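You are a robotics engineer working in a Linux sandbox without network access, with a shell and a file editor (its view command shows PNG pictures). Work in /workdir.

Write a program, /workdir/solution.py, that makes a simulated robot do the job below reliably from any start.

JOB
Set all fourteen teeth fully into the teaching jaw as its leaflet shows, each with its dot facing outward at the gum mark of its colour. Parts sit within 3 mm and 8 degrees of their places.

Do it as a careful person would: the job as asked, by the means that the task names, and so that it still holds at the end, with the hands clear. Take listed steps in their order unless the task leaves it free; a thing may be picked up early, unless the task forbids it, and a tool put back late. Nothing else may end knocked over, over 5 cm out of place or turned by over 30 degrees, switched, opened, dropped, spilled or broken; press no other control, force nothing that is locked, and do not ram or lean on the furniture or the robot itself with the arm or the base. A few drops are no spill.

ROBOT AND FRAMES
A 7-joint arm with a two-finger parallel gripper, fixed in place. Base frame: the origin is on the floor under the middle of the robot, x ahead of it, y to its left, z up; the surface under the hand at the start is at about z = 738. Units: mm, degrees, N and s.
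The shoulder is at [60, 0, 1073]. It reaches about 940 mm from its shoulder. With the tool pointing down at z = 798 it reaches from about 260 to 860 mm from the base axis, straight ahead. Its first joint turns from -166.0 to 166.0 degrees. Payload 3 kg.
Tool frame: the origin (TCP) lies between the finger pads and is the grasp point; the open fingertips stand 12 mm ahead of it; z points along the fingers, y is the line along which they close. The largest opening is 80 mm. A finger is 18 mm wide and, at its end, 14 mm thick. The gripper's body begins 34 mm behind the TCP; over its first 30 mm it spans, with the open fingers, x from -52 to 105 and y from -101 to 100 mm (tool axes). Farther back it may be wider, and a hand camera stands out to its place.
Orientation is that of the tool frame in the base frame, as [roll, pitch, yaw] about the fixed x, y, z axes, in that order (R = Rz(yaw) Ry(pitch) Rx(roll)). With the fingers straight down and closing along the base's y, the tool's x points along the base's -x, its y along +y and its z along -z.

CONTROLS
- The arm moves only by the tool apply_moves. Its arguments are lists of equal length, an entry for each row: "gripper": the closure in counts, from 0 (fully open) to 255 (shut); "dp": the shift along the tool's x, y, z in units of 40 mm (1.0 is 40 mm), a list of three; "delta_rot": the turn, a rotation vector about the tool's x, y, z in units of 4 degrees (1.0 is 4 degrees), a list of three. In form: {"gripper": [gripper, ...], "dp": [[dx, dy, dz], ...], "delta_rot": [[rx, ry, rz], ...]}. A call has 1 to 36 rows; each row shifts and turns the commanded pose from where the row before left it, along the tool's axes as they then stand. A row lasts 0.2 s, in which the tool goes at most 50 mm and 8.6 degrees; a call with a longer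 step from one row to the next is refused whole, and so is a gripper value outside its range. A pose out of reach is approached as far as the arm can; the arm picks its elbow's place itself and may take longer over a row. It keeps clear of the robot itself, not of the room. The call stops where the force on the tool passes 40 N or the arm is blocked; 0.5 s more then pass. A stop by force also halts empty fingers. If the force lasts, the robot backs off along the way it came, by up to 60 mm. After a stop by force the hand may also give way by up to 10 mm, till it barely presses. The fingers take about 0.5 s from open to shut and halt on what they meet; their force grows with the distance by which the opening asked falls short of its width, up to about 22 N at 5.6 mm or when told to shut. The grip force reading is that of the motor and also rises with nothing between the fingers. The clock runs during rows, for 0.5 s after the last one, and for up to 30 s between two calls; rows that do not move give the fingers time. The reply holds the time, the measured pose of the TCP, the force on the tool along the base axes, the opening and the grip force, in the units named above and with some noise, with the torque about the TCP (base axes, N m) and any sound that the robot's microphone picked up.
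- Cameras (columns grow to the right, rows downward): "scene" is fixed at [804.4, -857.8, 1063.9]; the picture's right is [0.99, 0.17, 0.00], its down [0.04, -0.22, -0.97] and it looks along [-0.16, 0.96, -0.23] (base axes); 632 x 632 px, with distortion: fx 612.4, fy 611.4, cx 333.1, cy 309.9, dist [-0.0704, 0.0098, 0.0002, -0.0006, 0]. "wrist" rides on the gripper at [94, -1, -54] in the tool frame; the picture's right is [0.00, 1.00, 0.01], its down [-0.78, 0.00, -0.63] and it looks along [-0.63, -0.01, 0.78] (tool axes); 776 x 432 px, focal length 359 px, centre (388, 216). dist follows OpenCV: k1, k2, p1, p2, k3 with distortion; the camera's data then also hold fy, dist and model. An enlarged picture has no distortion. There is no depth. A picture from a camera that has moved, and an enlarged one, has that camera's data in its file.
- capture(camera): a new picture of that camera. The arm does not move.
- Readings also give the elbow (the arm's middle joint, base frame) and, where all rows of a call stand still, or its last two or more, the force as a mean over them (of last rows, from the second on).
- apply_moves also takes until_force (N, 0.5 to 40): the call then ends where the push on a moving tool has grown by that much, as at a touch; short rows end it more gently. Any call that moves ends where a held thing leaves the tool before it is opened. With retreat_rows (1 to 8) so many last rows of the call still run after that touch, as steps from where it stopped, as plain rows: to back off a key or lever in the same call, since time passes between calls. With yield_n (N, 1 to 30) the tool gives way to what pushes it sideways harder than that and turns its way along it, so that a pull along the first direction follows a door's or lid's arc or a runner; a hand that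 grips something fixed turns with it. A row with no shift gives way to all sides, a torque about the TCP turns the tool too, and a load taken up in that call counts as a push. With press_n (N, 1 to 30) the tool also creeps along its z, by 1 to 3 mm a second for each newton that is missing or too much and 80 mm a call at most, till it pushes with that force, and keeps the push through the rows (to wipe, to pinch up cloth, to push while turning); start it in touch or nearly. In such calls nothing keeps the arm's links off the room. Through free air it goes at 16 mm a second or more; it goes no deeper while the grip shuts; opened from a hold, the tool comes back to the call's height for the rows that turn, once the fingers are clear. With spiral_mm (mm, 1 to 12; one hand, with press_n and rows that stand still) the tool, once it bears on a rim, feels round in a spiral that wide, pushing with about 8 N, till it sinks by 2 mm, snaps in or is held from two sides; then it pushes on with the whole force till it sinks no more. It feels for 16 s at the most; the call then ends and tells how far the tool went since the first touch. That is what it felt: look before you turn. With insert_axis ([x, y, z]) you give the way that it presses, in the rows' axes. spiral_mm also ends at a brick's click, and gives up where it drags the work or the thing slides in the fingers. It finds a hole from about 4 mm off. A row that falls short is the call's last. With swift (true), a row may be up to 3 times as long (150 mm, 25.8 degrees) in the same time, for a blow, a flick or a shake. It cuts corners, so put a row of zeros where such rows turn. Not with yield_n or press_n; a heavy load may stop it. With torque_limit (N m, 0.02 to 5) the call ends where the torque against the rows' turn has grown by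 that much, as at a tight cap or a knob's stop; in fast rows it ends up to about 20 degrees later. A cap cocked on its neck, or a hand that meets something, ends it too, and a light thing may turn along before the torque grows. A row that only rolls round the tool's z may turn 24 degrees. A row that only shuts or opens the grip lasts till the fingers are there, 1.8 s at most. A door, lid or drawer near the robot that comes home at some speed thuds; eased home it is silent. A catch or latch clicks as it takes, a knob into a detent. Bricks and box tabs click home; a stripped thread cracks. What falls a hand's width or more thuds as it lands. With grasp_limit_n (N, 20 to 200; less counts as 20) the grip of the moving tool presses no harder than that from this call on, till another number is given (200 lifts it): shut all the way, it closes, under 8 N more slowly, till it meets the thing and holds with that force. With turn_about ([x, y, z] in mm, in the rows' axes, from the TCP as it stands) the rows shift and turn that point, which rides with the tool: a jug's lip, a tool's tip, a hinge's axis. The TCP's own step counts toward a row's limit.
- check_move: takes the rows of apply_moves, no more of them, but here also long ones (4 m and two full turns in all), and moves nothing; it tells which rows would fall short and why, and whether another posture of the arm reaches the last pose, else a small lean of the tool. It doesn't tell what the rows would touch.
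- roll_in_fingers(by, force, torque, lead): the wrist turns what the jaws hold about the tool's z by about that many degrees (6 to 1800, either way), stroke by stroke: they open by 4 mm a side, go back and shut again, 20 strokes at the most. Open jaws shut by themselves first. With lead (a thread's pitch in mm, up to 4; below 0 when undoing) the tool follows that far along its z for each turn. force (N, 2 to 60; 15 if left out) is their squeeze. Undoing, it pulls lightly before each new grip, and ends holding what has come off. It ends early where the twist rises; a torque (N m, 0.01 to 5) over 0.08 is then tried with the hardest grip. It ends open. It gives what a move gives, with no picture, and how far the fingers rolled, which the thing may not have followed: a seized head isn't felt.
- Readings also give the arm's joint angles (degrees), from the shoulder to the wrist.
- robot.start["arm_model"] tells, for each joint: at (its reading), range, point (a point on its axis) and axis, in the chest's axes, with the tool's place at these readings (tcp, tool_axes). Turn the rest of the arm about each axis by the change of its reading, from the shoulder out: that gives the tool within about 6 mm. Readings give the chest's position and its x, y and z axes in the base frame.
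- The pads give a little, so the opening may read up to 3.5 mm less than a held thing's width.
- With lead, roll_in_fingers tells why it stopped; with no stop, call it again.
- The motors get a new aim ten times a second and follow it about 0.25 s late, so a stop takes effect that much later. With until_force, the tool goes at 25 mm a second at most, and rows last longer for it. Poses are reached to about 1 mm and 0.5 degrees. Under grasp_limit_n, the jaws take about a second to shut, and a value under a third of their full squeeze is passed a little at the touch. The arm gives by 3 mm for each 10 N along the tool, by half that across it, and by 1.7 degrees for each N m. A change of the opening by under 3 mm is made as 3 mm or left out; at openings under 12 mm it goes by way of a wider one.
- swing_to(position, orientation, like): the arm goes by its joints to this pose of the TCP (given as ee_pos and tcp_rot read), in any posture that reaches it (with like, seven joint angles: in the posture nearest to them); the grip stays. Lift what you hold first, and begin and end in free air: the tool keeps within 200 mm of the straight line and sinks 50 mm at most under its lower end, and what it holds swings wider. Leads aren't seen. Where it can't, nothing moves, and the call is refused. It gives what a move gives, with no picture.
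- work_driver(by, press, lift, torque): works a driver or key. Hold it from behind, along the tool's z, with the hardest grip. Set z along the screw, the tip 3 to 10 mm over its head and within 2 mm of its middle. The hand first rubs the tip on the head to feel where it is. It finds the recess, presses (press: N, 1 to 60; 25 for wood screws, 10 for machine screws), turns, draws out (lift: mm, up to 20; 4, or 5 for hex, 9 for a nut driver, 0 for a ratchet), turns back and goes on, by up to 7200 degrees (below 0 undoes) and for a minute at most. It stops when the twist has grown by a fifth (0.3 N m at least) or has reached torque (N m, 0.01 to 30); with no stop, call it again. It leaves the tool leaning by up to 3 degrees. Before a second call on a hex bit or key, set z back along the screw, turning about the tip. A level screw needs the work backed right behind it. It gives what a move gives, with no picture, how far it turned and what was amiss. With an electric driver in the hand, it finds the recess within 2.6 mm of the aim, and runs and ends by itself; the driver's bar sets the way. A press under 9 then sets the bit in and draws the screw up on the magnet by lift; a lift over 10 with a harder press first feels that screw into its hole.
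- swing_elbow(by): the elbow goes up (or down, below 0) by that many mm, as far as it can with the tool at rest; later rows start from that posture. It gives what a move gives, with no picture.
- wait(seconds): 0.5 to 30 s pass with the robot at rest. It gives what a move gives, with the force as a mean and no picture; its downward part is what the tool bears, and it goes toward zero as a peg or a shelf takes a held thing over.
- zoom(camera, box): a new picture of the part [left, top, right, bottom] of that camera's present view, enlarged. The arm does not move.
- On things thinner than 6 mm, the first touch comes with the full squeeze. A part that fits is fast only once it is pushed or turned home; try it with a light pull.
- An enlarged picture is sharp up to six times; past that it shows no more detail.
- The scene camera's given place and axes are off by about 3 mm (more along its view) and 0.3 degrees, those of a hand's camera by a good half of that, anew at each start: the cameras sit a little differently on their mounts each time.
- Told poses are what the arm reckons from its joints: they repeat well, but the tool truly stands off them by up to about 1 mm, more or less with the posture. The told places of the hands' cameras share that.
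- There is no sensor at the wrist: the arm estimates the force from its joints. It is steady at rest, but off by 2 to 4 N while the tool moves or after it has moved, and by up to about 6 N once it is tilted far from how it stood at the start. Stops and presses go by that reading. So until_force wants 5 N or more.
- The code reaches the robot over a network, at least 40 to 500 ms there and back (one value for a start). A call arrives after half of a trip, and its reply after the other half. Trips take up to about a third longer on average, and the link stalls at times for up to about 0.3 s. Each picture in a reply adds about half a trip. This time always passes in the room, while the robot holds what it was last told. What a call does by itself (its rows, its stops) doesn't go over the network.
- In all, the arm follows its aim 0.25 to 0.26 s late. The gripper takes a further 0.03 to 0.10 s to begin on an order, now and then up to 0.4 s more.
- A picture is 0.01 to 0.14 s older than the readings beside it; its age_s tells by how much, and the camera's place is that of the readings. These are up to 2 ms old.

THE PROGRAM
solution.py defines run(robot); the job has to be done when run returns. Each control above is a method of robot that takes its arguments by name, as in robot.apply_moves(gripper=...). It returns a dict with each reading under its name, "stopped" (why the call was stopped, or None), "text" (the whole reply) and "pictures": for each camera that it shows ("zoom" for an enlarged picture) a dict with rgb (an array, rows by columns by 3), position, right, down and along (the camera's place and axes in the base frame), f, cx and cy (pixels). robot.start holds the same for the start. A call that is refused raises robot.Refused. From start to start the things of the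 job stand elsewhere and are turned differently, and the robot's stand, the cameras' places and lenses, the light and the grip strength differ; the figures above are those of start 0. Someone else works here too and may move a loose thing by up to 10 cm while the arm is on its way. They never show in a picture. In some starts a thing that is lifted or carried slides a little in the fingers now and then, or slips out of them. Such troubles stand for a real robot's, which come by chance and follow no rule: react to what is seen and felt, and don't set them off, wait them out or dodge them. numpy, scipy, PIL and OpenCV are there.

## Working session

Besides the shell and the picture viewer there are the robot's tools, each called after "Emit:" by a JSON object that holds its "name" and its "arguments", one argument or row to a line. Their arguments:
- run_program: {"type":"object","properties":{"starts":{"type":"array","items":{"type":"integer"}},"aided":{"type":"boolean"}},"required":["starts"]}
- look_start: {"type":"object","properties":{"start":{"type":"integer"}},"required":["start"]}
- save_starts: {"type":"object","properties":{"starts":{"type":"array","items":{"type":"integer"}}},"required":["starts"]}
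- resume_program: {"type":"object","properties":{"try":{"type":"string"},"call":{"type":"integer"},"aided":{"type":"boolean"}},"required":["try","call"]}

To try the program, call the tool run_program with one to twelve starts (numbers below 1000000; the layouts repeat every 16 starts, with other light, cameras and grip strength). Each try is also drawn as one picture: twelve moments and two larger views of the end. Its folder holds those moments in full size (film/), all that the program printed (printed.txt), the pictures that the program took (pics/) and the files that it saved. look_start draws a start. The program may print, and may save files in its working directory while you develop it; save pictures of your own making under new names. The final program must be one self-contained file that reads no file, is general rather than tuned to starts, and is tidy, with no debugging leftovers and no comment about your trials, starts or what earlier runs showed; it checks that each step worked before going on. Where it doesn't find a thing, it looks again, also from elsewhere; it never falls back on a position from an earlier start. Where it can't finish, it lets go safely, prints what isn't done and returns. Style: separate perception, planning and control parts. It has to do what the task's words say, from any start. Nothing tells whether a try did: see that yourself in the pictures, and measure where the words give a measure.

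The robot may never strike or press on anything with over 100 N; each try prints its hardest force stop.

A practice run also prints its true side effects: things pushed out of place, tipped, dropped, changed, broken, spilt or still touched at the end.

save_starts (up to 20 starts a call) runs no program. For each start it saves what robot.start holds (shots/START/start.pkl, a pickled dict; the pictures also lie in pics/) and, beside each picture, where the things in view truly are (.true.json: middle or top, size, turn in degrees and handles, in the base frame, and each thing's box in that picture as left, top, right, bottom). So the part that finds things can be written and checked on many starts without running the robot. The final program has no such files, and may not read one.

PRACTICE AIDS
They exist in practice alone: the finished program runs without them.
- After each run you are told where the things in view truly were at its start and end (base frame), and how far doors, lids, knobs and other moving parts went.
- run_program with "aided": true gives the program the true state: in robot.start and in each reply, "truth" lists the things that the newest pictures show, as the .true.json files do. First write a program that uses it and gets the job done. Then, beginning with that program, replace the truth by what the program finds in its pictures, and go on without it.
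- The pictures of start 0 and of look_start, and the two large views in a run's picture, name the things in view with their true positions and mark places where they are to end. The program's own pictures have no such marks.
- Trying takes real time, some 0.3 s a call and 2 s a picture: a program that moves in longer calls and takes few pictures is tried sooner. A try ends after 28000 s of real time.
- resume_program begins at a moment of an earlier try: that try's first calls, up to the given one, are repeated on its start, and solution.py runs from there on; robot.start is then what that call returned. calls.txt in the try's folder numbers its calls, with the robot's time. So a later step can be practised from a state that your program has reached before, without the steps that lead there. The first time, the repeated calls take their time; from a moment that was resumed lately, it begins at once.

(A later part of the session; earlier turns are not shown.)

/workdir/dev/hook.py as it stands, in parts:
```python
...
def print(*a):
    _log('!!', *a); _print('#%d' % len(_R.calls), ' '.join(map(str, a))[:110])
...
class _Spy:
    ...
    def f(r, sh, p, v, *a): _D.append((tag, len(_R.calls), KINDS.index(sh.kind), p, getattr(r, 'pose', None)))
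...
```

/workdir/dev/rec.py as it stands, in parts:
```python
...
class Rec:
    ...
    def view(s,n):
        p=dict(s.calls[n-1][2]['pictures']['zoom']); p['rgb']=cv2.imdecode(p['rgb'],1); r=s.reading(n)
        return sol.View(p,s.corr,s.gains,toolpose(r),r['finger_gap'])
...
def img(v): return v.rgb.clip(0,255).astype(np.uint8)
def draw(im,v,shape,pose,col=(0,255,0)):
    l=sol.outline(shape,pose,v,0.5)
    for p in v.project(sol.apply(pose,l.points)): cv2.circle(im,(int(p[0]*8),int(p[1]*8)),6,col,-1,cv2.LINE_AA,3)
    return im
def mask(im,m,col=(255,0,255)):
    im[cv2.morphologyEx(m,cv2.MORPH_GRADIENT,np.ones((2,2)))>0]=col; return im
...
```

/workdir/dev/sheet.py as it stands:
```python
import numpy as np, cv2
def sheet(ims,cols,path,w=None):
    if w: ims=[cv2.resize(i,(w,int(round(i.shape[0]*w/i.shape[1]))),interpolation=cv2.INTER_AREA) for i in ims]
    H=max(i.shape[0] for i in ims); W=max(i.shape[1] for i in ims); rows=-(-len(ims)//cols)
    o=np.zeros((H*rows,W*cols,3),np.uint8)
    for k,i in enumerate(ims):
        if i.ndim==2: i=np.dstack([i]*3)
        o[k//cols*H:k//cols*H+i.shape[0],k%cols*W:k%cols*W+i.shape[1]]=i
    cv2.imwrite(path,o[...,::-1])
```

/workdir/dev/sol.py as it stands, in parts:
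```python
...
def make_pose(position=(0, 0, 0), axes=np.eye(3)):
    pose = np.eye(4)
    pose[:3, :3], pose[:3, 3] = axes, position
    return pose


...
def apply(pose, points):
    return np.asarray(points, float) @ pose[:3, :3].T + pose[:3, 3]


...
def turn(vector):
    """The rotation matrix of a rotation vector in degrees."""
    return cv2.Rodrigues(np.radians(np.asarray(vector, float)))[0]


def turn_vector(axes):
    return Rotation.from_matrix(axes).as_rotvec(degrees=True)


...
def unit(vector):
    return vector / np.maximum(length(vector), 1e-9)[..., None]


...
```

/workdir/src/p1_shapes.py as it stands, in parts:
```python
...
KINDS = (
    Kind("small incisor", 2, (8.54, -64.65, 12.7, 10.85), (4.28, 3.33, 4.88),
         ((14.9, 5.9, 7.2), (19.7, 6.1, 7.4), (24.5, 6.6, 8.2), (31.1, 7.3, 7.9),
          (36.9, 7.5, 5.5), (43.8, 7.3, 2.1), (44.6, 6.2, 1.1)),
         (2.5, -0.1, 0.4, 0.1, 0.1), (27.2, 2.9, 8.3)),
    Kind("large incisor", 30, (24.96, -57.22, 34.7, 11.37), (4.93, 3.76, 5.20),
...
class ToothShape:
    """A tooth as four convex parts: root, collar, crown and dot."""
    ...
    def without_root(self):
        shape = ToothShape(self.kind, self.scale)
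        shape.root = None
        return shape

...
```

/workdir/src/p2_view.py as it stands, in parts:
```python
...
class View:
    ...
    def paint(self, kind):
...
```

```bash
cd /workdir && cat src/p9*.py; cat dev/hook.py
```

```text
# =============================================================================================
# Control: the arm and its camera
# =============================================================================================


class Setback(Exception):
    """A step did not work out."""


class Arm:
    def __init__(self, robot):
        self.robot, self.reading, self.closure = robot, robot.start, 0
        self.lens = View(robot.start["pictures"]["wrist"])
        self.camera = Camera(inverse(self.pose) @ self.lens.pose, self.lens.size / 2 / self.lens.f)
        self.correction, self.gains = np.eye(4), np.ones(3)

    @property
    def pose(self):
        return make_pose(self.reading["ee_pos"], Rotation.from_euler("xyz", self.reading["tcp_rot"], degrees=True).as_matrix())

    @property
    def gap(self):
        return self.reading["finger_gap"]

    def _rows(self, poses):
        steps = [inverse(a) @ b for a, b in zip([self.pose] + poses, poses)]
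        return dict(gripper=[self.closure] * len(steps), dp=[(step[:3, 3] / 40).tolist() for step in steps],
                    delta_rot=[(turn_vector(step[:3, :3]) / 4).tolist() for step in steps])

    def follow(self, poses, **options):
        """Moves through poses and lets the arm settle; False if it was stopped."""
        poses = poses + poses[-1:] * 2
        while poses:
            poses = [pose for a, b in zip([self.pose] + poses, poses) for pose in even_steps(a, b, 45, 8.3)]
            self.reading = self.robot.apply_moves(**self._rows(poses[:36]), **options)
            if self.reading["stopped"]:
                return False
            poses = poses[36:]
        return True

    def slide(self, goal, step=20.0, **options):
        return self.follow(even_steps(self.pose, goal, step, 4), **options)

    def press(self, force, rows, **options):
        """Pushes straight down."""
        axis = (-self.pose[2, :3]).tolist()
        self.reading = self.robot.apply_moves(**self._rows([self.pose] * rows), press_n=force, insert_axis=axis, **options)

    def aim_gap(self, gap):
        """Sets the opening that the fingers take in the next move."""
        self.closure = int(np.clip(round(255 * (1 - gap / 80)), 0, 255))

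    def set_gap(self, gap):
        self.aim_gap(gap)
        self.follow([self.pose] * 2)

    def reaches(self, poses):
        chosen = np.unique(np.linspace(0, len(poses) - 1, 18).round().astype(int))
        verdict = self.robot.check_move(**self._rows([poses[index] for index in chosen]))
        return "row" not in str(verdict.get("would fall short"))

    def raise_elbow(self):
        """Brings an elbow that has drifted aside back up."""
        aside = np.cross(UP, unit((posture(self.pose[:3, 3], self.pose[:3, 2]).wrist - SHOULDER) * (1, 1, 0)))
        if abs((self.reading["elbow"] - SHOULDER) @ aside) > 110:
            self.reading = self.robot.swing_elbow(by=200)

    def view_of(self, picture, tool, gap):
        return View(picture, self.correction, self.gains, tool, gap)

    def look(self, point=None, half=None):
        """A picture from the hand camera: all that it sees, or enlarged to half mm around a point."""
        middle = extent = self.lens.size / 2
        if point is not None:
            x, y, z = apply(inverse(self.pose @ self.camera.mount @ self.correction), point)
            extent = extent * np.clip(half * self.lens.f / z / extent[1], 1 / 6, 1)
            middle = np.clip(middle + self.lens.f * np.array([x, y]) / z, extent, self.lens.size - extent)
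        box = np.clip([middle - extent, middle + extent], 0, self.lens.size).ravel().tolist()
        return self.view_of(self.robot.zoom(camera="wrist", box=box)["pictures"]["zoom"], self.pose, self.gap)


# =============================================================================================
# Control: looking around
# =============================================================================================

TOLD_SURFACE = 738.0
CLEAR_HEIGHT = 305.0


class Scout:
    """Moves the hand about, and keeps what is known of the table, the jaw and the teeth."""

    def __init__(self, arm):
        self.arm = arm
        self.jaw = self.table = self.shapes = None
        self.teeth = []
        self.held = self.grasp = None
        self.surveys = 0

    def room(self, without=None):
        return Room(self.table, self.jaw, [tooth for tooth in self.teeth if tooth not in (without, self.held)])

    def seated(self, kind=None):
        return [tooth for tooth in self.teeth if tooth.side and kind in (None, tooth.kind)]

    def loose(self, kind=None):
        return [tooth for tooth in self.teeth if not tooth.side and kind in (None, tooth.kind)]

    @property
    def front(self):
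        return bearing(-self.table.frame[:3, 1])

    def way_to(self, goal):
        """A free way to a tool pose that the arm can follow, or None."""
        gap, load = (self.grasp.width, apply(self.grasp.held, self.held.shape.points)) if self.held else (80, None)
        way = route(self.room(), self.arm.pose, goal, gap, load)
        return way if way and self.arm.reaches(way) else None

    def travel(self, way):
        if way is None:
            raise Setback("there is no free way")
        if not self.held:
            self.arm.aim_gap(80)
        if not self.arm.follow(way):
            raise Setback(f"the arm {self.arm.reading['stopped']}")

    def _look_from_above(self, point, heading, surface):
        """A view from a height that clears the stands, wherever they are."""
        radius = np.clip(length(point[:2]), 380, 740)
        goal = make_pose(radius * towards(bearing(point)) + UP * (surface + CLEAR_HEIGHT), down(heading))
        risen = shifted(self.arm.pose, UP * max(goal[2, 3] - self.arm.pose[2, 3], 0))
        self.travel([risen] + between(risen, goal))
        return self.arm.look()

    def look_from(self, tools, point=None, half=None):
        """A view from the first of some tool poses that the arm can get to, or None."""
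        for way in filter(None, map(self.way_to, itertools.islice(tools, 10))):
            self.travel(way)
            return self.arm.look(point, half)
        return None

    def look_over(self, point, heading):
        return self.look_from(viewpoints(self.room(), self.arm.camera, self.arm.pose, point, heading, 290))

    def look_at(self, tooth, heading):
        tools = viewpoints(self.room(without=tooth), self.arm.camera, self.arm.pose, tooth.middle, heading, 210)
        return self.look_from(tools, tooth.middle, 44)

    def _first_sight(self, scene):
        """Looks where the scene camera shows something pink, then all around, till it sees the jaw."""
        level = TOLD_SURFACE + GUM_HEIGHT
        around = [620 * towards(bearing(self.arm.pose[:3, 3]) + swing) for swing in (0, 30, 60, -30, -60, 90, -90)]
        for place in pink_places(scene, level)[:2] + around:
            view = self._look_from_above(place - 130 * towards(bearing(place)), bearing(place) + 180, TOLD_SURFACE)
            jaw = detect_jaw(view, level)
            if jaw is not None:
                return view, jaw
        raise Setback("the teaching jaw is nowhere to be seen")

    def _calibrate(self, views):
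        """Fits the jaw and the camera's mount to some views, and returns these corrected."""
        sightings = []
        for view in views:
            jaw, seen = track_jaw(view, self.jaw, 22, view.fingers, 6, stretch=True)
            if jaw is not None:
                sightings.append(track_jaw(view, jaw, 2, view.fingers, 6, stretch=True)[1] or seen)
        if len(sightings) < 2:
            raise Setback("the jaw is not where it was first seen")
        jaw, correction, misfit = calibrate(sightings, self.jaw)
        if misfit > 1.0:
            raise Setback("the views of the jaw disagree")
        self.jaw, self.arm.correction = jaw, correction
        return [self.arm.view_of(view.picture, view.tool, view.gap) for view in views]

    def explore(self, scene):
        """Finds the jaw, maps the table from above, and calibrates the camera on closer views of the jaw."""
        first, self.jaw = self._first_sight(scene)
        self.arm.gains = white_gains([first, self.arm.look(self.jaw.place(PLATE_MIDDLE), 20)], self.jaw)
        views = [self.arm.view_of(first.picture, first.tool, first.gap)]
        frame = table_frame(views, surfaces(views, self.jaw), self.jaw)
        front = bearing(-frame[:3, 1])
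        views += [self._look_from_above(apply(frame, (x, -110, 0)), front, self.jaw.table) for x in (170, 380, -170, -380)]
        views = self._calibrate(views)
        self.table = Table(views, self.jaw)
        close = [self.look_from(jaw_viewpoints(self.room(), self.arm.camera, front + swing, pitch))
                 for swing, pitch in ((-90, -20), (-90, 30), (0, 0), (90, 30), (90, -20))]
        self.table = Table(self._calibrate(views + [view for view in close if view])[:len(views)], self.jaw)
        self.shapes = {kind: ToothShape(kind, self.jaw.scale) for kind in KINDS}

    def _update_teeth(self, views):
        """Takes the loose teeth that these views show; known teeth that are out of their sight stay."""
        teeth = self.seated()
        for kind, shape in self.shapes.items():
            fits = find_teeth(shape, views, self.table, self.jaw, self.seated())
            found = [Tooth(shape, fit.pose) for fit in fits if fit.cover > 0.25 and fit.score > 0.55]
            found += [tooth for tooth in self.loose(kind) if len(spread_views(views, self.table, tooth.middle, 3)) < 3
                      and all(length(tooth.middle - other.middle) > 30 for other in found)]
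            teeth += found[:2 - len(self.seated(kind))]
        self.teeth = teeth

    def survey(self):
        """Looks along the whole table both ways, each time from somewhat other places."""
        along, offset = bearing(self.table.frame[:3, 0]), (0, 70, -70)[self.surveys % 3]
        swing = (25, 5, 50, -15)[self.surveys % 4]
        self.surveys += 1
        stations = [(x + offset, along + 180 + swing) for x in (-360, -180, 0, 180, 360)]
        stations += [(x + offset, along - swing) for x in (360, 180, 0, -180, -360)]
        views = [self.look_over(self.table.middle_line(x) + UP * 20, heading) for x, heading in stations]
        self._update_teeth([view for view in views if view])

    def survey_around(self, point):
        views = [self.look_over(np.r_[point[:2], self.table.z + 20], self.front + swing) for swing in (-80, -25, 30, 85)]
        self._update_teeth([view for view in views if view])

    def hidden_from(self, view, tooth):
        others = [other.points for other in self.teeth if other is not tooth]
        return covered(view, gum_pieces(self.jaw) + others, tooth.middle)

    def _next_heading(self, tooth, views):
        """Where to look from next: toward the dot, from a new side, and without turning far."""
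        facing = bearing(-tooth.pose[:3, 1]) if tilt_of(tooth.pose) < 20 else bearing(-tooth.pose[:3, 2])
        taken = [bearing(view.eye - tooth.middle) for view in views]

        def cost(heading):
            turning = abs(twist_of(make_pose(tooth.middle, down(heading))) - twist_of(self.arm.pose))
            return abs(wrap(heading - facing)) + turning / 4 + sum(5 * max(70 - abs(wrap(heading - other)), 0) for other in taken)

        return min(range(0, 360, 10), key=cost)

    def inspect(self, tooth):
        """Looks at a tooth from several sides till its pose is certain, and returns the views."""
        views = []
        for _ in range(5):
            views += filter(None, [self.look_at(tooth, self._next_heading(tooth, views))])
            if len(views) > 1:
                hidden = [self.hidden_from(view, tooth) for view in views]
                fits = locate(tooth.shape, tooth.middle, 15, views, hidden, self.table.z)
                if not fits or fits[0].score < 0.8:
                    raise Setback("the tooth is not where it was")
                tooth.pose = fits[0].pose
                if lead_of(fits) > 0.1 or not is_upright(tooth.pose):
                    break
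        return views

    def jaw_in(self, view):
        """The jaw as one view places it, or None if its marks aren't about where they were."""
        seen = find_marks(view, self.jaw, 4, covered(view, [tooth.points for tooth in self.teeth]))
        offsets = view.on_level(seen.pixels, self.jaw.pose[2, 3]) - self.jaw.place(MARKS[seen.marks])
        if not len(offsets) or np.median(length(offsets)) > 2.5:
            return None
        return Jaw(shifted(self.jaw.pose, np.median(offsets, 0)), self.jaw.scale)

    def find_jaw_again(self):
        """Looks for the jaw around its last place, and takes the seated teeth along with it."""
        level = self.jaw.pose[2, 3]
        for swing in (0, -50, 50, -100, 100):
            view = self.look_over(self.jaw.pose[:3, 3], self.front + swing)
            jaw = view and (track_jaw(view, self.jaw, 8, view.fingers, 6)[0] or detect_jaw(view, level, self.jaw.scale))
            if jaw:
                self.jaw = jaw
                for tooth in self.seated():
                    tooth.pose = jaw.seat(tooth.kind, tooth.side)
                return
        raise Setback("the jaw is not to be seen")


# =============================================================================================
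# Control: the job
# =============================================================================================


class Fitter:
    """Takes the teeth to their sockets."""

    def __init__(self, arm, scout):
        self.arm, self.scout = arm, scout

    def _plan(self, tooth, avoid=None):
        """The first plan that the arm can follow, with the way to its grasp; (None, None) if there is none."""
        for plan in Planner(self.scout.room(without=tooth), tooth.shape, avoid).plans(tooth.pose):
            approach = self.scout.way_to(hover_over(plan.grasp.tool, tooth.points))
            if approach and self.arm.reaches(approach + [plan.grasp.tool]):
                return plan, approach
        return None, None

    def _pick(self, tooth, grasp, approach, views):
        """Grips a tooth, after a last look at it."""
        arm, scout = self.arm, self.scout
        scout.travel(approach)
        views = views + [arm.look(tooth.middle, 36)]
        hidden = [scout.hidden_from(view, tooth) for view in views]
        pose = settle(tooth.shape, tooth.pose, views, hidden, (2, 1.2, 0.7))
        if not still_there(tooth.shape, pose, views[-1], hidden[-1]):
            raise Setback("the tooth has been moved")
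        tool = shifted(grasp.tool, apply(pose, tooth.shape.middle) - tooth.middle)
        tooth.pose = pose
        arm.set_gap(grasp.opening)
        if not arm.slide(tool, until_force=12) and arm.pose[2, 3] > tool[2, 3] + 3:
            raise Setback("the fingers met something")
        held = inverse(arm.pose) @ tool @ grasp.held
        held[1, 3] = grasp.held[1, 3]
        arm.set_gap(0)
        if abs(arm.gap + PAD_GIVE - grasp.width) > 5:
            raise Setback("the fingers did not close on the tooth")
        scout.held, scout.grasp = tooth, Grasp(arm.pose, held, arm.gap + PAD_GIVE, grasp.opening)

    def _carry(self, goal):
        """Brings the held tooth to a pose, and sees how it sits in the fingers there."""
        arm, scout, tooth = self.arm, self.scout, self.scout.held
        scout.travel(scout.way_to(goal @ inverse(scout.grasp.held)))
        tooth.pose = arm.pose @ scout.grasp.held
        fit = fit_held(tooth.shape, tooth.pose, arm.look(apply(tooth.pose, UP * tooth.shape.root_length), 30))
        if arm.gap < 4 or fit.cover < 0.2:
            raise Setback("the tooth has slipped")
        tooth.pose = fit.pose
        scout.grasp = scout.grasp._replace(tool=arm.pose, held=inverse(arm.pose) @ fit.pose)
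        return inverse(scout.grasp.held)

    def _let_go(self, opening):
        self.arm.set_gap(opening)
        self.scout.held = None
        self.arm.slide(shifted(self.arm.pose, UP * 48))

    def _set_down(self, goal):
        tooth, grip = self.scout.held, self._carry(shifted(goal, UP * 18))
        self.arm.slide(shifted(goal, UP * 8) @ grip, until_force=12)
        self.arm.slide(shifted(goal, -UP * 1.5) @ grip, 1.5, until_force=8)
        self._let_go(self.scout.grasp.opening)
        tooth.pose = goal

    def _push_home(self, side):
        """One try at putting the held tooth into its socket; returns its seat if it went in."""
        arm, scout, tooth = self.arm, self.scout, self.scout.held
        above, depth = UP * 52 * scout.jaw.scale, SOCKET_DEPTH * scout.jaw.scale
        grip = self._carry(shifted(scout.jaw.seat(tooth.kind, side), above))
        jaw = scout.jaw_in(arm.look())
        if jaw is None:
            scout.find_jaw_again()
            return None
        seat = jaw.seat(tooth.kind, side)
        home = seat @ grip
        arm.slide(shifted(home, 0.92 * above))
        if arm.slide(shifted(home, UP * (depth + 4)), until_force=10):
            arm.slide(shifted(home, -UP * 1.5), 2.0, until_force=12)
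            if 1.0 < arm.pose[2, 3] - home[2, 3] < depth - 4:
                arm.press(15, 10, yield_n=3)
        if arm.pose[2, 3] - home[2, 3] < depth / 3 and arm.gap > 4:
            return seat
        arm.slide(shifted(arm.pose, above - UP * (arm.pose[2, 3] - home[2, 3])), 8)
        return None

    def _insert(self, side):
        arm, scout, tooth = self.arm, self.scout, self.scout.held
        seat = next((seat for seat in map(self._push_home, [side] * 3) if seat is not None), None)
        if seat is None:
            raise Setback("the tooth does not go in")
        self._let_go(scout.grasp.width + RELEASE)
        fit = fit_seated(tooth.shape, seat, arm.look(apply(seat, UP * 30 * scout.jaw.scale), 34), scout.seated())
        tooth.pose = fit.pose
        if fit.cover < 0.2 or fit.pose[2, 3] - seat[2, 3] > 2.2:
            raise Setback("the tooth is not home")
        tooth.pose, tooth.side = seat, side

    def _advance(self, tooth, avoid=None):
        """Takes a tooth one step on: into its socket, or to a place from where it can go there."""
        views = self.scout.inspect(tooth)
        self.arm.raise_elbow()
        plan, approach = self._plan(tooth, avoid)
        if plan is None:
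            return False
        self._pick(tooth, plan.grasp, approach, views)
        if plan.side:
            self._insert(plan.side)
        else:
            self._set_down(plan.goal)
        return True

    def _make_room(self, tooth):
        """Moves the nearest other tooth that can be moved away from one that can't be got at."""
        others = sorted(self.scout.loose(), key=lambda other: length(other.middle - tooth.middle))[1:]
        if not any(self._advance(other, tooth.middle) for other in others if length(other.middle - tooth.middle) < 140):
            raise Setback("there is no way to take the tooth")

    def free_hand(self):
        """Sets down what the hand holds, and lifts it clear."""
        arm, scout = self.arm, self.scout
        if scout.held and arm.gap > 4:
            planner = Planner(scout.room(), scout.held.shape)
            for upright in (True, False):
                for goal in itertools.islice(planner.set_downs(scout.grasp, upright), 0, 30, 5):
                    if scout.way_to(shifted(goal, UP * 18) @ inverse(scout.grasp.held)):
                        return self._set_down(goal)
            arm.slide(shifted(arm.pose, UP * (scout.table.z + 15 - arm.pose[2, 3])), 4, until_force=8)
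        if scout.held:
            scout.held.pose = shifted(arm.pose @ scout.grasp.held, UP * (scout.table.z + 30 - arm.pose[2, 3]))
        if scout.held or arm.pose[2, 3] < scout.table.z + 100:
            self._let_go(arm.gap + RELEASE)

    def fit_pair(self, kind):
        scout, tooth, troubled = self.scout, None, False
        for _ in range(14):
            if len(scout.seated(kind)) == 2:
                break
            try:
                if troubled:
                    tooth = scout.held or tooth
                    self.free_hand()
                    scout.find_jaw_again()
                    if tooth:
                        scout.survey_around(tooth.middle)
                    troubled = False
                tooth = min(scout.loose(kind), default=None,
                            key=lambda tooth: length(tooth.middle - self.arm.pose[:3, 3]) + 10 * tilt_of(tooth.pose))
                if tooth is None:
                    if scout.surveys > 3:
                        break
                    scout.survey()
                elif not self._advance(tooth):
                    self._make_room(tooth)
            except Setback as setback:
                print(f"{kind.name}: {setback}")
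                troubled = True


def run(robot):
    arm = Arm(robot)
    scout = Scout(arm)
    fitter = Fitter(arm, scout)
    scout.explore(View(robot.start["pictures"]["scene"]))
    scout.survey()
    for kind in KINDS:
        fitter.fit_pair(kind)
    scout.look_over(scout.jaw.pose[:3, 3], scout.front)
    print(f"{len(scout.seated())} seated")


# ---- development hook ----
import pickle as _pickle, time as _time, traceback as _tb, sys as _sys
_run = run
_NAMES = {k.name + ' tooth': k for k in KINDS}
_L = []
def _log(*a):
    _L.append(' '.join(str(x) for x in a))
    if _ECHO: _print(_L[-1])
_ECHO = False
_print = print
def print(*a):
    _log('!!', *a); _print('#%d' % len(_R.calls), ' '.join(map(str, a))[:110])
def _f(v, n=1): return '[' + ' '.join(('%.' + str(n) + 'f') % x for x in np.ravel(v)) + ']'
class _Spy:
    def __init__(s, robot):
        s.r = robot; s.start = robot.start; s.Refused = robot.Refused; s.calls = []; s.truth = robot.start.get('truth', []); s.t = 0
    def __getattr__(s, name):
        def call(**k):
            t0 = _time.time()
            try: r = getattr(s.r, name)(**k)
            except s.Refused as e:
                s.calls.append((name, k, str(e))); _log('#%d REFUSED' % len(s.calls), name, e); raise
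            s.t += _time.time() - t0
            c = dict(r)
            if r.get('pictures'):
                c['pictures'] = {n: dict(p, rgb=cv2.imencode('.png', p['rgb'])[1]) for n, p in r['pictures'].items()}
                s.truth = r.get('truth', [])
            else: c.pop('truth', None)
            s.calls.append((name, k, c))
            opts = {a: b for a, b in k.items() if a not in ('gripper', 'dp', 'delta_rot', 'insert_axis')}
            if name == 'check_move':
                if 'row' in str(r.get('would fall short')): _log('#%d check' % len(s.calls), r['text'][:200])
            elif name != 'zoom' and (r.get('stopped') or 'press_n' in k or name != 'apply_moves' or set(r) - _KEYS):
                _log('#%d' % len(s.calls), name, opts, 'stopped:', r.get('stopped'), _f(r.get('ee_pos', [])), 'F', _f(r.get('wrist_force', [])), 'gap', r.get('finger_gap'), {a: r[a] for a in set(r) - _KEYS})
            return r
        return call
_KEYS = {'clock', 'ee_pos', 'tcp_rot', 'wrist_force', 'ft_torque', 'finger_gap', 'finger_force', 'joint angles', 'elbow', 'chest position', 'chest axes', 'stopped', 'text', 'pictures', 'truth', 'mean force', "joints allow a turn about the tool's z of"}
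def _true(shape, pose):
    m = apply(pose, shape.middle); c = [t for t in _R.truth if _NAMES.get(t['name']) is shape.kind]
    o = '%s t%.0f y%.0f' % (_f(m), tilt_of(pose), bearing(pose[:3, 0]))
    if not c: return o
    t = min(c, key=lambda t: length(m - t['centre']))
    return o + ' ERR%s t%d y%+.0f' % (_f(m - t['centre']), t['tilt'], wrap(bearing(pose[:3, 0]) - t['yaw']))
def _fit(f): return 's%.2f c%.2f d%+.1f' % (f.score, f.cover, f.dot)
def _after(owner, name, report):
    g = globals(); f = g[name] if owner is None else getattr(owner, name)
    def w(*a, **k):
        r = f(*a, **k)
        t = report(r, *a, **k)
        if t: _log('#%d' % len(_R.calls), name, t)
        return r
    if owner is None: g[name] = w
    else: setattr(owner, name, w)
def _plan(r, self, t, *a, **k):
    plan = r[0]
    if plan is None: return t.kind.name + ' NONE'
    g = plan.grasp; c = apply(inverse(g.held), (0, 0, 3)); tool = plan.goal @ inverse(g.held)
    return '%s h%.0f phi%.0f pitch%+.0f w%.1f open+%.0f -> %s tilt%.0f toolpitch%+.0f' % (t.kind.name, c[2] / t.shape.scale, bearing(np.abs(g.held[1, :2])), np.degrees(np.arcsin(g.tool[2, 0])), g.width, g.opening - g.width, plan.side or _f(plan.goal[:2, 3], 0), tilt_of(plan.goal), np.degrees(np.arcsin(tool[2, 0])))
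def _delta(shape, a, b, axes): return 'foot%s mid%s rot%s' % (_f((b - a)[:3, 3] @ axes), _f((apply(b, shape.middle) - apply(a, shape.middle)) @ axes), _f(turn_vector(b[:3, :3] @ a[:3, :3].T) @ axes))
def _jawtrue(j):
    t = [t for t in _R.truth if t['name'] == 'teaching jaw']
    return ' true %s %s %s' % (t[0]['centre'][:2], t[0]['foot_top_z'], t[0]['yaw']) if t else ''
_after(None, 'calibrate', lambda r, s, j: 'n%d jaw %s yaw %.1f s%.4f table %.1f corr %s %s rms %.2f' % (len(s), _f(r[0].pose[:3, 3]), bearing(r[0].pose[:3, 0]), r[0].scale, r[0].table, _f(r[1][:3, 3]), _f(turn_vector(r[1][:3, :3]), 2), r[2]) + _jawtrue(r[0]))
_after(None, 'white_gains', lambda r, *a: _f(r, 2))
_after(None, 'find_teeth', lambda r, sh, *a: sh.kind.name + ' ' + ' | '.join('%s t%.0f %s' % (_f(apply(f.pose, sh.middle), 0), tilt_of(f.pose), _fit(f)) for f in r))
_after(None, 'locate', lambda r, sh, near, reach, v, *a: reach < 20 and ('n%d %s lead %.2f %s' % (len(v), _fit(r[0]), lead_of(r), _true(sh, r[0].pose)) if r else 'nothing'))
_after(None, 'fit_held', lambda r, sh, g, v: '%s %s gap %.1f %s' % (_fit(r), _delta(sh, g, r.pose, v.tool[:3, :3]), v.gap, _true(sh, r.pose)))
_after(None, 'fit_seated', lambda r, sh, g, v, n: '%s %s %s' % (_fit(r), _delta(sh, g, r.pose, g[:3, :3]), _true(sh, r.pose)))
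_after(Scout, 'jaw_in', lambda r, s, v, *a: 'None' if r is None else _f((r.pose - s.jaw.pose)[:3, 3] @ v.tool[:3, :3], 2))
_after(Fitter, '_plan', _plan)
def _still(r, sh, p, v, h):
    q = refine(sh, p, [v], [h], (4, 3, 2, 1.2, 0.7), NUDGED); return '%s %s %s %s' % (r, _f((q - p)[:2, 3]), _fit(judge(sh, q, [v], [h])), _true(sh, p))
_after(None, 'still_there', _still)
_D = []
def _keep(tag):
    def f(r, sh, p, v, *a): _D.append((tag, len(_R.calls), KINDS.index(sh.kind), p, getattr(r, 'pose', None)))
    return f
for _n in ('still_there', 'fit_held', 'fit_seated'): _after(None, _n, _keep(_n))
_after(Scout, 'inspect', lambda r, s, t: _D.append(('inspect', len(_R.calls), KINDS.index(t.kind), t.pose, len(r))))
_after(Arm, 'slide', lambda r, s, g, step=20, **k: k and '%s err %s F %s' % (r, _f((s.pose - g)[:3, 3]), _f(s.reading['wrist_force'])))
def run(robot):
    global _R
    _R = _Spy(robot); t0 = _time.time()
    try: _run(_R)
    except Exception: _log(_tb.format_exc()); _print(_tb.format_exc()[-700:])
    finally:
        _print('calls %d pics %d real %.0f robot %.0f' % (len(_R.calls), sum(c[0] == 'zoom' for c in _R.calls), _time.time() - t0, _R.t))
        if not _ECHO:
            _pickle.dump(_D, open('fits.pkl', 'wb')); open('log.txt', 'w').write('\n'.join(_L) + '\n'); _pickle.dump((robot.start, _R.calls), open('calls.pkl', 'wb'))
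```

```bash
cd /workdir && cat dev/rec.py && cat dev/lg.sh && python -c "
import pickle
s,c=pickle.load(open('runs/010_start2/calls.pkl','rb'))
import pprint
pprint.pprint(s['arm_model'],width=160)
print(s['text'][:1500])
for i in range(150,158):
    n,k,r=c[i]
    print(i+1,n,len(k.get('dp',[])),r['text'][:700] if n!='zoom' else '')
"
```

```text
"""Rec('009_start4'): recorded run; .view(n) is the View of call number n (1-based)."""
import sys,pickle,re,glob; sys.path.insert(0,'/workdir/dev')
import numpy as np, cv2, sol
from sheet import sheet
np.set_printoptions(precision=1,suppress=True,linewidth=170)
def toolpose(r): return sol.make_pose(r['ee_pos'],sol.Rotation.from_euler('xyz',r['tcp_rot'],degrees=True).as_matrix())
def nums(t): return np.array(t.split(),float)
class Rec:
    def __init__(s,name):
        s.dir=sorted(glob.glob('/workdir/runs/*'+name))[-1]; s.start,s.calls=pickle.load(open(s.dir+'/calls.pkl','rb')); s.log=open(s.dir+'/log.txt').read()
        m=re.findall(r'calibrate n\d+ jaw \[(.*?)\] yaw (\S+) s(\S+) table \S+ corr \[(.*?)\] \[(.*?)\]',s.log)
        s.corr=np.eye(4); s.gains=np.ones(3)
        if m: m=m[-1]; s.jaw=sol.Jaw(sol.make_pose(nums(m[0]),sol.turn(sol.UP*float(m[1]))),float(m[2])); s.corr=sol.make_pose(nums(m[3]),sol.turn(nums(m[4])))
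        m=re.findall(r'white_gains \[(.*?)\]',s.log)
        if m: s.gains=nums(m[-1])
        s.pics=[i+1 for i,c in enumerate(s.calls) if c[0]=='zoom']
    def reading(s,n): return next(c[2] for c in s.calls[:n][::-1] if isinstance(c[2],dict) and 'ee_pos' in c[2])
    def view(s,n):
        p=dict(s.calls[n-1][2]['pictures']['zoom']); p['rgb']=cv2.imdecode(p['rgb'],1); r=s.reading(n)
        return sol.View(p,s.corr,s.gains,toolpose(r),r['finger_gap'])
    def truth(s,n,name=''): return [t for t in s.calls[n-1][2].get('truth',[]) if name in t['name']]
    def table(s): return sol.Table([s.view(n) for n in s.pics[:1]+s.pics[2:6]],s.jaw)
def img(v): return v.rgb.clip(0,255).astype(np.uint8)
def draw(im,v,shape,pose,col=(0,255,0)):
    l=sol.outline(shape,pose,v,0.5)
    for p in v.project(sol.apply(pose,l.points)): cv2.circle(im,(int(p[0]*8),int(p[1]*8)),6,col,-1,cv2.LINE_AA,3)
    return im
def mask(im,m,col=(255,0,255)):
    im[cv2.morphologyEx(m,cv2.MORPH_GRADIENT,np.ones((2,2)))>0]=col; return im
if __name__=='__main__':
    r=Rec(sys.argv[1]); ns=[int(a) for a in sys.argv[2:]]; c=min(len(ns),2 if len(ns)<=4 else 3)
    sheet([img(r.view(min(p for p in r.pics if p>=n))) for n in ns],c,'/workdir/pics/a.png',min(776,1200//c))
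#!/bin/bash
# lg.sh run from to [width]
awk -F'[# ]' -v a=$2 -v b=$3 '/^#/{n=$2} n>=a&&n<=b' $(ls -d /workdir/runs/*$1 | tail -1)/log.txt | grep -v -E "slide True|find_teeth [a-z ]+$" | sed 's/; the commanded pose[^[]*/ /' | cut -c1-${4:-190}
{'at': [37.91, -18.19, 1.91, 139.89, 0.74, 58.28, 39.3],
 'axis': [[0.0, 0.0, 1.0],
          [-0.6144, 0.789, 0.0],
          [-0.2464, -0.1918, 0.95],
          [-0.639, 0.7691, -0.0104],
          [0.6578, 0.5395, -0.5256],
          [-0.6338, 0.7735, 0.0006],
          [-0.0002, 0.0006, -1.0]],
 'point': [[60.0, 0.0, 0.0], [60.0, 0.0, 0.0], [-17.8, -60.6, 300.2], [42.3, -10.3, 325.9], [327.8, 225.1, 194.3], [327.8, 225.1, 194.3], [395.8, 280.9, 87.3]],
 'range': [[-164.0, 164.0], [-99.0, 99.0], [-164.0, 164.0], [6.0, 174.0], [-164.0, 164.0], [-33.0, 179.0], [-209.0, 119.0]],
 'slides': [False, False, False, False, False, False, False],
 'tcp': [395.8, 281.0, -12.7],
 'tool_axes': [[-1.0, -0.0006, 0.0002], [-0.0006, 1.0, 0.0006], [-0.0002, 0.0006, -1.0]]}
clock: 0.0
ee_pos: [395.6, 281.1, 1060.3]
tcp_rot: [180.0, 0.0, -180.0]
wrist_force: [0.0, 0.0, 0.0]
ft_torque: [0.0, 0.0, 0.0]
finger_gap: 79.9
finger_force: 0.0
joint angles: [37.9, -18.2, 1.9, 139.9, 0.7, 58.3, 39.3]
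elbow: [41.9, -10.0, 1399.1]
chest position: [0.1, -0.0, 1073.1]
chest axes: [[1.0, 0.0002, 0.0], [-0.0002, 1.0, 0.0], [0.0, 0.0, 1.0]]
151 check_move 11 every row is in reach
152 apply_moves 13 clock: 263.0
ee_pos: [19.1, 487.1, 845.2]
tcp_rot: [179.8, 0.0, 29.8]
wrist_force: [-0.4, -0.3, -0.2]
mean force: [-0.42, -0.23, 0.02]
ft_torque: [0.02, 0.0, -0.05]
finger_gap: 79.9
finger_force: 0.1
joint angles: [42.6, 22.4, 48.7, 137.8, -33.4, 31.6, -91.4]
elbow: [144.1, 160.9, 1345.2]
joints allow a turn about the tool's z of: [230.0, -140.0]
chest position: [0.1, -0.0, 1073.1]
chest axes: [[1.0, 0.0, 0.0], [0.0, 1.0, 0.0], [0.0, 0.0, 1.0]]
153 zoom 0 
154 check_move 18 every row is in reach
155 check_move 18 every row is in reach
156 apply_moves 29 clock: 272.1
ee_pos: [-38.5, 444.6, 799.0]
tcp_rot: [-179.7, 25.1, -96.2]
wrist_force: [-0.5, -2.0, 0.2]
ft_torque: [-0.06, -0.3, -0.02]
finger_gap: 79.9
finger_force: 0.0
joint angles: [63.5, 23.2, 30.6, 141.1, -115.4, 15.8, 118.8]
elbow: [107.0, 188.9, 1335.0]
joints allow a turn about the tool's z of: [0.0, -300.0]
chest position: [0.1, -0.0, 1073.1]
chest axes: [[1.0, 0.0, 0.0], [0.0, 1.0, 0.0], [0.0, 0.0, 1.0]]
stops so far: 1, the hardest at 67 N
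stopped in row 28: the force on the tool passed its limit at 67 N (the readings are from after the stop); the commanded pose is now the measured one
157 apply_moves 4 clock: 273.5
ee_pos: [-38.3, 444.8, 799.2]
tcp_rot: [-179.7, 25.1, -96.2]
wrist_force: [0.0, -2.1, 0.5]
mean force: [-0.03, -2.09, 0.59]
ft_torque: [0.0, -0.2, 0.03]
finger_gap: 79.9
finger_force: 0.1
joint angles: [63.6, 23.2, 30.5, 141.1, -115.4, 15.7, 118.7]
elbow: [107.1, 187.9, 1335.9]
joints allow a turn about the tool's z of: [0.0, -300.0]
chest position: [0.1, -0.0, 1073.1]
chest axes: [[1.0, 0.0, 0.0], [0.0, 1.0, 0.0], [0.0, 0.0, 1.0]]
stops so far: 1, the hardest at 67 N
158 apply_moves 5 clock: 275.2
ee_pos: [-38.8, 444.8, 847.8]
tcp_rot: [-179.8, 25.1, -96.2]
wrist_force: [-0.4, -0.7, -0.9]
mean force: [-0.43, -0.75, -0.7]
ft_torque: [0.04, -0.06, 0.0]
finger_gap: 79.9
finger_force: 0.0
joint angles: [63.2, 13.3, 30.5, 145.3, -100.6, 10.4, 106.2]
elbow: [87.0, 146.1, 1363.9]
joints allow a turn about the tool's z of: [10.0, -310.0]
chest position: [0.1, -0.0, 1073.1]
chest axes: [[1.0, 0.0, 0.0], [0.0, 1.0, 0.0], [0.0, 0.0, 1.0]]
stops so far: 1, the hardest at 67 N
```

```bash
cd /workdir && export OMP_NUM_THREADS=1 && cat > dev/t_ik.py <<'E'
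import sys; sys.path.insert(0,'dev')
from rec import *
from sol import *
def fk(model,q):
    T=np.eye(4); axes=[];pts=[]
    for a,p,d in zip(model['axis'],model['point'],np.array(q)-model['at']):
        a=unit(np.array(a)); p=np.array(p)
        axes.append(T[:3,:3]@a); pts.append(apply(T,p))
        R=turn(a*d); T=T@make_pose(p-R@p,R)
    tool=T@make_pose(model['tcp'],np.array(model['tool_axes']).T)
    axes=np.array(axes);pts=np.array(pts)
    J=np.vstack([np.cross(axes,tool[:3,3]-pts).T*np.pi/180,axes.T])
    return tool,J
def sim(model,q,k,W,pull=0,rest=None):
    q=np.array(q,float); T,_=fk(model,q)
    for dp,dr in zip(k['dp'],k['delta_rot']):
        for sub in range(2):
            G=T@make_pose(np.array(dp)*20*(sub+1),turn(np.array(dr)*2*(sub+1)))
            for it in range(2):
                C,J=fk(model,q)
                e=np.r_[G[:3,3]-C[:3,3],turn_vector(G[:3,:3]@C[:3,:3].T)]
                q=q+W*(J.T@np.linalg.solve((J*W)@J.T,e))
        T=G
    return q
if __name__=='__main__':
  for name in sys.argv[1:]:
    r=Rec(name); m=r.start['arm_model']; q=r.start['joint angles']
    for i,(n,k,c) in enumerate(r.calls[:160]):
        if 'joint angles' not in c: continue
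        if n=='apply_moves' and len(k['dp'])>8:
            p=sim(m,q,k,np.ones(7))
            print(i+1,len(k['dp']),np.array(c['joint angles']),p-c['joint angles'])
        q=c['joint angles']
E
python dev/t_ik.py 010_start2
```

```text
1 13 [ 55.1 -24.2   7.8 147.8   4.1  56.1   3.9] [ 0.9  0.2 -0.8 -0.1 -0.7  0.1  0.4]
4 10 [ 47.1  -1.2  -5.5 124.8  -0.5  56.6 -42.3] [ 1.5 -0.1 -1.7  0.2  0.3 -0.2 -0.1]
6 9 [ 38.2  26.6 -12.3  86.9   6.2  67.2 -58.8] [-1.3 -0.2  1.8 -0.  -1.1 -0.1  0.4]
8 19 [ 67.1 -26.5  14.  149.7   7.2  56.6  -8.5] [ 1.   0.4 -1.1 -0.2 -0.3 -0.2  0.6]
10 9 [ 91.5 -18.1  18.2 142.    6.6  55.6  21.3] [-14.9  -2.4  14.2  -0.1   6.5   0.7  -5.2]
13 20 [ 65.8  12.1   5.2 135.8 -38.7  33.5 109.9] [-1.4 -0.   1.5 -0.1 -0.7  0.7  0.3]
16 17 [ 34.3  25.1  18.4 115.5  20.5  58.8  44.5] [ 0.1 -0.2 -0.2  0.2  0.2 -0.  -0. ]
19 18 [ 36.7  13.1  26.1 133.3 -10.2  35.7 -13.4] [ 0.2 -0.1 -0.3  0.3  0.5 -0.6 -0.5]
22 16 [ 47.3  14.6  27.2 134.1 -58.7  43.4 -52.4] [ 0.4  0.  -0.2 -0.2  0.6  0.4 -0.7]
25 18 [  14.1   26.5   41.7  121.2    0.1   48.7 -119.5] [-1.4  0.7  1.4 -0.1 -1.3 -0.1  0.7]
28 36 [ 92.1  26.4  23.7 109.6 -14.1  47.1 100.2] [ 0.8 -0.2 -0.8  0.1  0.6 -0.4 -0.3]
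31 13 [ 75.2   3.   22.5 142.3  -2.3  34.8  81.6] [ 0.9 -0.1 -0.9 -0.1  0.3  0.2 -0.5]
34 12 [ 62.4   1.5  13.2 144.   -0.1  34.8  57.4] [ 1.4 -0.4 -1.3  0.4 -0.3 -0.3  0.5]
37 12 [ 50.5   8.9   5.  133.9  -1.1  37.2  38.4] [ 1.1 -0.  -1.1 -0.2  0.1  0.2 -0.3]
40 12 [ 43.4  23.7  -2.8 110.9   1.2  45.3  21.5] [-2.7  0.   2.8  0.1 -1.3  0.   1. ]
43 26 [  15.2   52.7   18.6   70.8  -16.4   41.2 -112.8] [-0.1  0.   0.3 -0.  -0.5 -0.   0.2]
46 14 [ 18.9  25.8  24.3 104.4 -12.9  52.6 -99. ] [ 0.7 -0.1 -0.7 -0.   0.2 -0.1 -0.3]
49 10 [ 21.5  14.2  29.1 128.6 -10.8  39.2 -90.1] [ 0.5 -0.1 -0.4 -0.2  0.3  0.4  0.1]
52 12 [ 30.3   3.1  38.9 142.7  -3.4  34.8 -75.8] [ 0.1 -0.1 -0.1  0.   0.1  0.1 -0.5]
55 13 [ 43.9   6.7  50.5 133.2  -7.8  42.9 -68.2] [-0.1  0.1  0.  -0.1  0.2 -0.1 -0.2]
58 16 [ 63.7  25.5  27.1 121.3 -19.   37.1  23.6] [ 0.1 -0.1 -0.1  0.   0.3  0.1  0.1]
61 17 [ 87.3  28.5   7.6 117.7 -16.2  16.8  98.3] [ 0.2 -0.  -0.3 -0.  -0.4 -0.1  0.3]
65 16 [ 67.9  38.   22.5 108.3 -26.4  33.6  30.3] [-0.2 -0.1  0.1  0.2 -0.3  0.1  0.2]
71 28 [ 29.   33.6   8.4 116.6 -12.3  25.5  16.5] [-0.2  0.4  0.3 -0.4  0.2 -0.  -0. ]
81 15 [  9.8  25.8  22.3 119.5 -15.8  37.4 -57.4] [-0.1  0.  -0.1  0.1 -0.1 -0.1  0.1]
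91 16 [   9.7   15.9   46.7  143.3  -26.2   27.8 -107.4] [-2.   0.6  1.8 -0.3 -0.8  0.6  0.2]
96 13 [ 18.4  25.   35.4 140.6 -39.3  23.2 -98.3] [ 0.2  0.3 -0.3 -0.1 -0.2 -0.2  0.1]
101 24 [   6.5   60.4   30.3   62.   -29.2   64.4 -148.5] [ 0.2  0.1 -0.1 -0.2  0.1  0.2 -0.4]
104 10 [  15.8   61.5   34.    57.   -31.4   69.5 -159.5] [-0.   0.2  0.1 -0.2 -0.4 -0.1  0.4]
108 23 [ 22.6  54.2  11.1  73.8 -11.   52.8 -29.3] [-0.2  0.   0.4 -0.2 -0.7  0.4  0.3]
114 23 [ 55.2   9.4   6.2 145.6  -2.2  24.9  82. ] [ 0.8 -0.1 -0.8  0.   0.5  0.1 -0.1]
119 13 [ 55.9  18.5   5.  144.7  -3.8  16.2  83. ] [ 0.   0.4 -0.1 -0.2 -0.1  0.2  0.3]
124 15 [ 55.3  42.   -0.3  88.2   0.   49.7 100.1] [ 0.1  0.2 -0.1 -0.4  0.3  0.2 -0.2]
127 36 [  23.1   60.5   37.    70.4  -42.2   45.7 -127.5] [-0.6  0.3  0.9  0.1 -0.9  0.3  0.5]
128 9 [  20.9   65.    41.5   65.9  -47.9   46.2 -167.8] [-0.3  0.2  0.5 -0.1 -0.4  0.1 -0.3]
132 36 [35.3 58.8 15.8 67.5 10.3 53.3 48.1] [ 0.4  0.  -0.4 -0.4  0.   0.3  0.1]
139 31 [ 43.   14.1  26.2 137.5 -41.3  46.1 -36.7] [ 0.4  0.1 -0.1 -0.5  0.6  0.7 -0.2]
144 13 [ 45.2  23.1  23.1 134.6 -48.4  44.1 -30.1] [ 0.1  0.3 -0.2 -0.1 -0.2 -0.3  0.3]
149 24 [  43.5   35.5   56.9  127.9  -47.    41.2 -146.4] [ 1.  -0.3 -0.8 -0.2  0.1 -0.2  0.2]
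152 13 [ 42.6  22.4  48.7 137.8 -33.4  31.6 -91.4] [ 0.3 -0.3 -0.5  0.2  0.4 -0.5 -0.5]
156 29 [  63.5   23.2   30.6  141.1 -115.4   15.8  118.8] [ 29.3  -1.  -27.8  -3.9  -8.4  -8.8  15.2]
160 18 [ 43.6  -9.   14.7 153.7   3.8  35.1 -28.2] [ 0.8 -0.1 -0.8  0.2 -0.1 -0.1  0.1]
```

```bash
cd /workdir
dev/lg.sh 010_start10 262 300 200; echo; grep -n '!!' runs/010_start10/log.txt | cut -c1-100
```

```text
#265 fit_seated s1.57 c0.79 d+0.0 foot[-0.0 -0.0 -0.1] mid[-0.0 -0.0 -0.1] rot[-0.1 0.0 0.5] [605.4 114.7 790.7] t0 y9 ERR[-0.6 -0.3 -0.3] t0 y+1
#271 locate n2 s1.75 c0.81 d+1.0 lead 0.39 [647.5 -51.8 771.4] t0 y-154 ERR[-0.5 0.2 -0.6] t0 y-0
#273 _plan small premolar h31 phi90 pitch+0 w24.6 open+14 -> -1 tilt0 toolpitch+0
#275 still_there True [-0.0 -0.1] s1.60 c0.85 d+0.0 [647.4 -52.1 771.2] t0 y-153 ERR[-0.6 -0.1 -0.8] t0 y+1
#281 fit_held s0.44 c0.14 d+0.0 foot[0.0 0.1 0.1] mid[0.0 0.2 0.1] rot[0.1 -0.0 -0.0] gap 22.9 [535.7 208.0 850.7] t0 y-114 ERR[-0.3 0.0 -0.3] t0 y-0
!! small premolar: the tooth has slipped
#285 fit_held s1.53 c0.81 d+0.0 foot[-0.1 -0.2 -0.0] mid[-0.0 -0.1 -0.0] rot[0.3 -0.1 -0.0] gap 22.9 [391.1 279.9 790.0] t0 y-100 ERR[0.1 -0.1 -0.0] t0 y-0

97:!! small premolar: the tooth has slipped
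113:!! small premolar: the tooth has slipped
129:!! small premolar: the tooth has slipped
145:!! small premolar: the tooth has slipped
161:!! small premolar: the tooth has slipped
177:!! small premolar: the tooth has slipped
193:!! small premolar: the tooth has slipped
209:!! small premolar: the tooth has slipped
225:!! small premolar: the tooth has slipped
255:!! large premolar: the tooth does not go in
280:!! large premolar: there is no free way
330:!! small molar: the tooth is not where it was
362:!! 14 seated
```

```bash
cd /workdir && export OMP_NUM_THREADS=1 && cat > dev/t_show.py <<'E'
import sys; sys.path.insert(0,'dev')
from rec import *
r=Rec(sys.argv[1]); fits=pickle.load(open(r.dir+'/fits.pkl','rb'))
ims=[]
for n in map(int,sys.argv[2:]):
    v=r.view(n); e=[f for f in fits if f[1]==n and f[0]!='inspect']
    im=img(v)
    if e:
        tag,_,k,p,q=e[0]; sh=sol.ToothShape(sol.KINDS[k],r.jaw.scale)
        if tag=='fit_seated': sh=sh.without_root()
        d=draw(im.copy(),v,sh,p,(255,255,0))
        if q is not None: d=draw(d,v,sh,q)
        ims+=[mask(d,v.fingers),(np.dstack([v.paint(sh.kind),v.ivory,v.ivory])*255).astype(np.uint8)]
    else: ims+=[im,(np.dstack([v.ivory]*3)*255).astype(np.uint8)]
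sheet(ims,2,'pics/a.png',560)
E
python dev/t_show.py 010_start10 281 285
```

```text
(no output)
```

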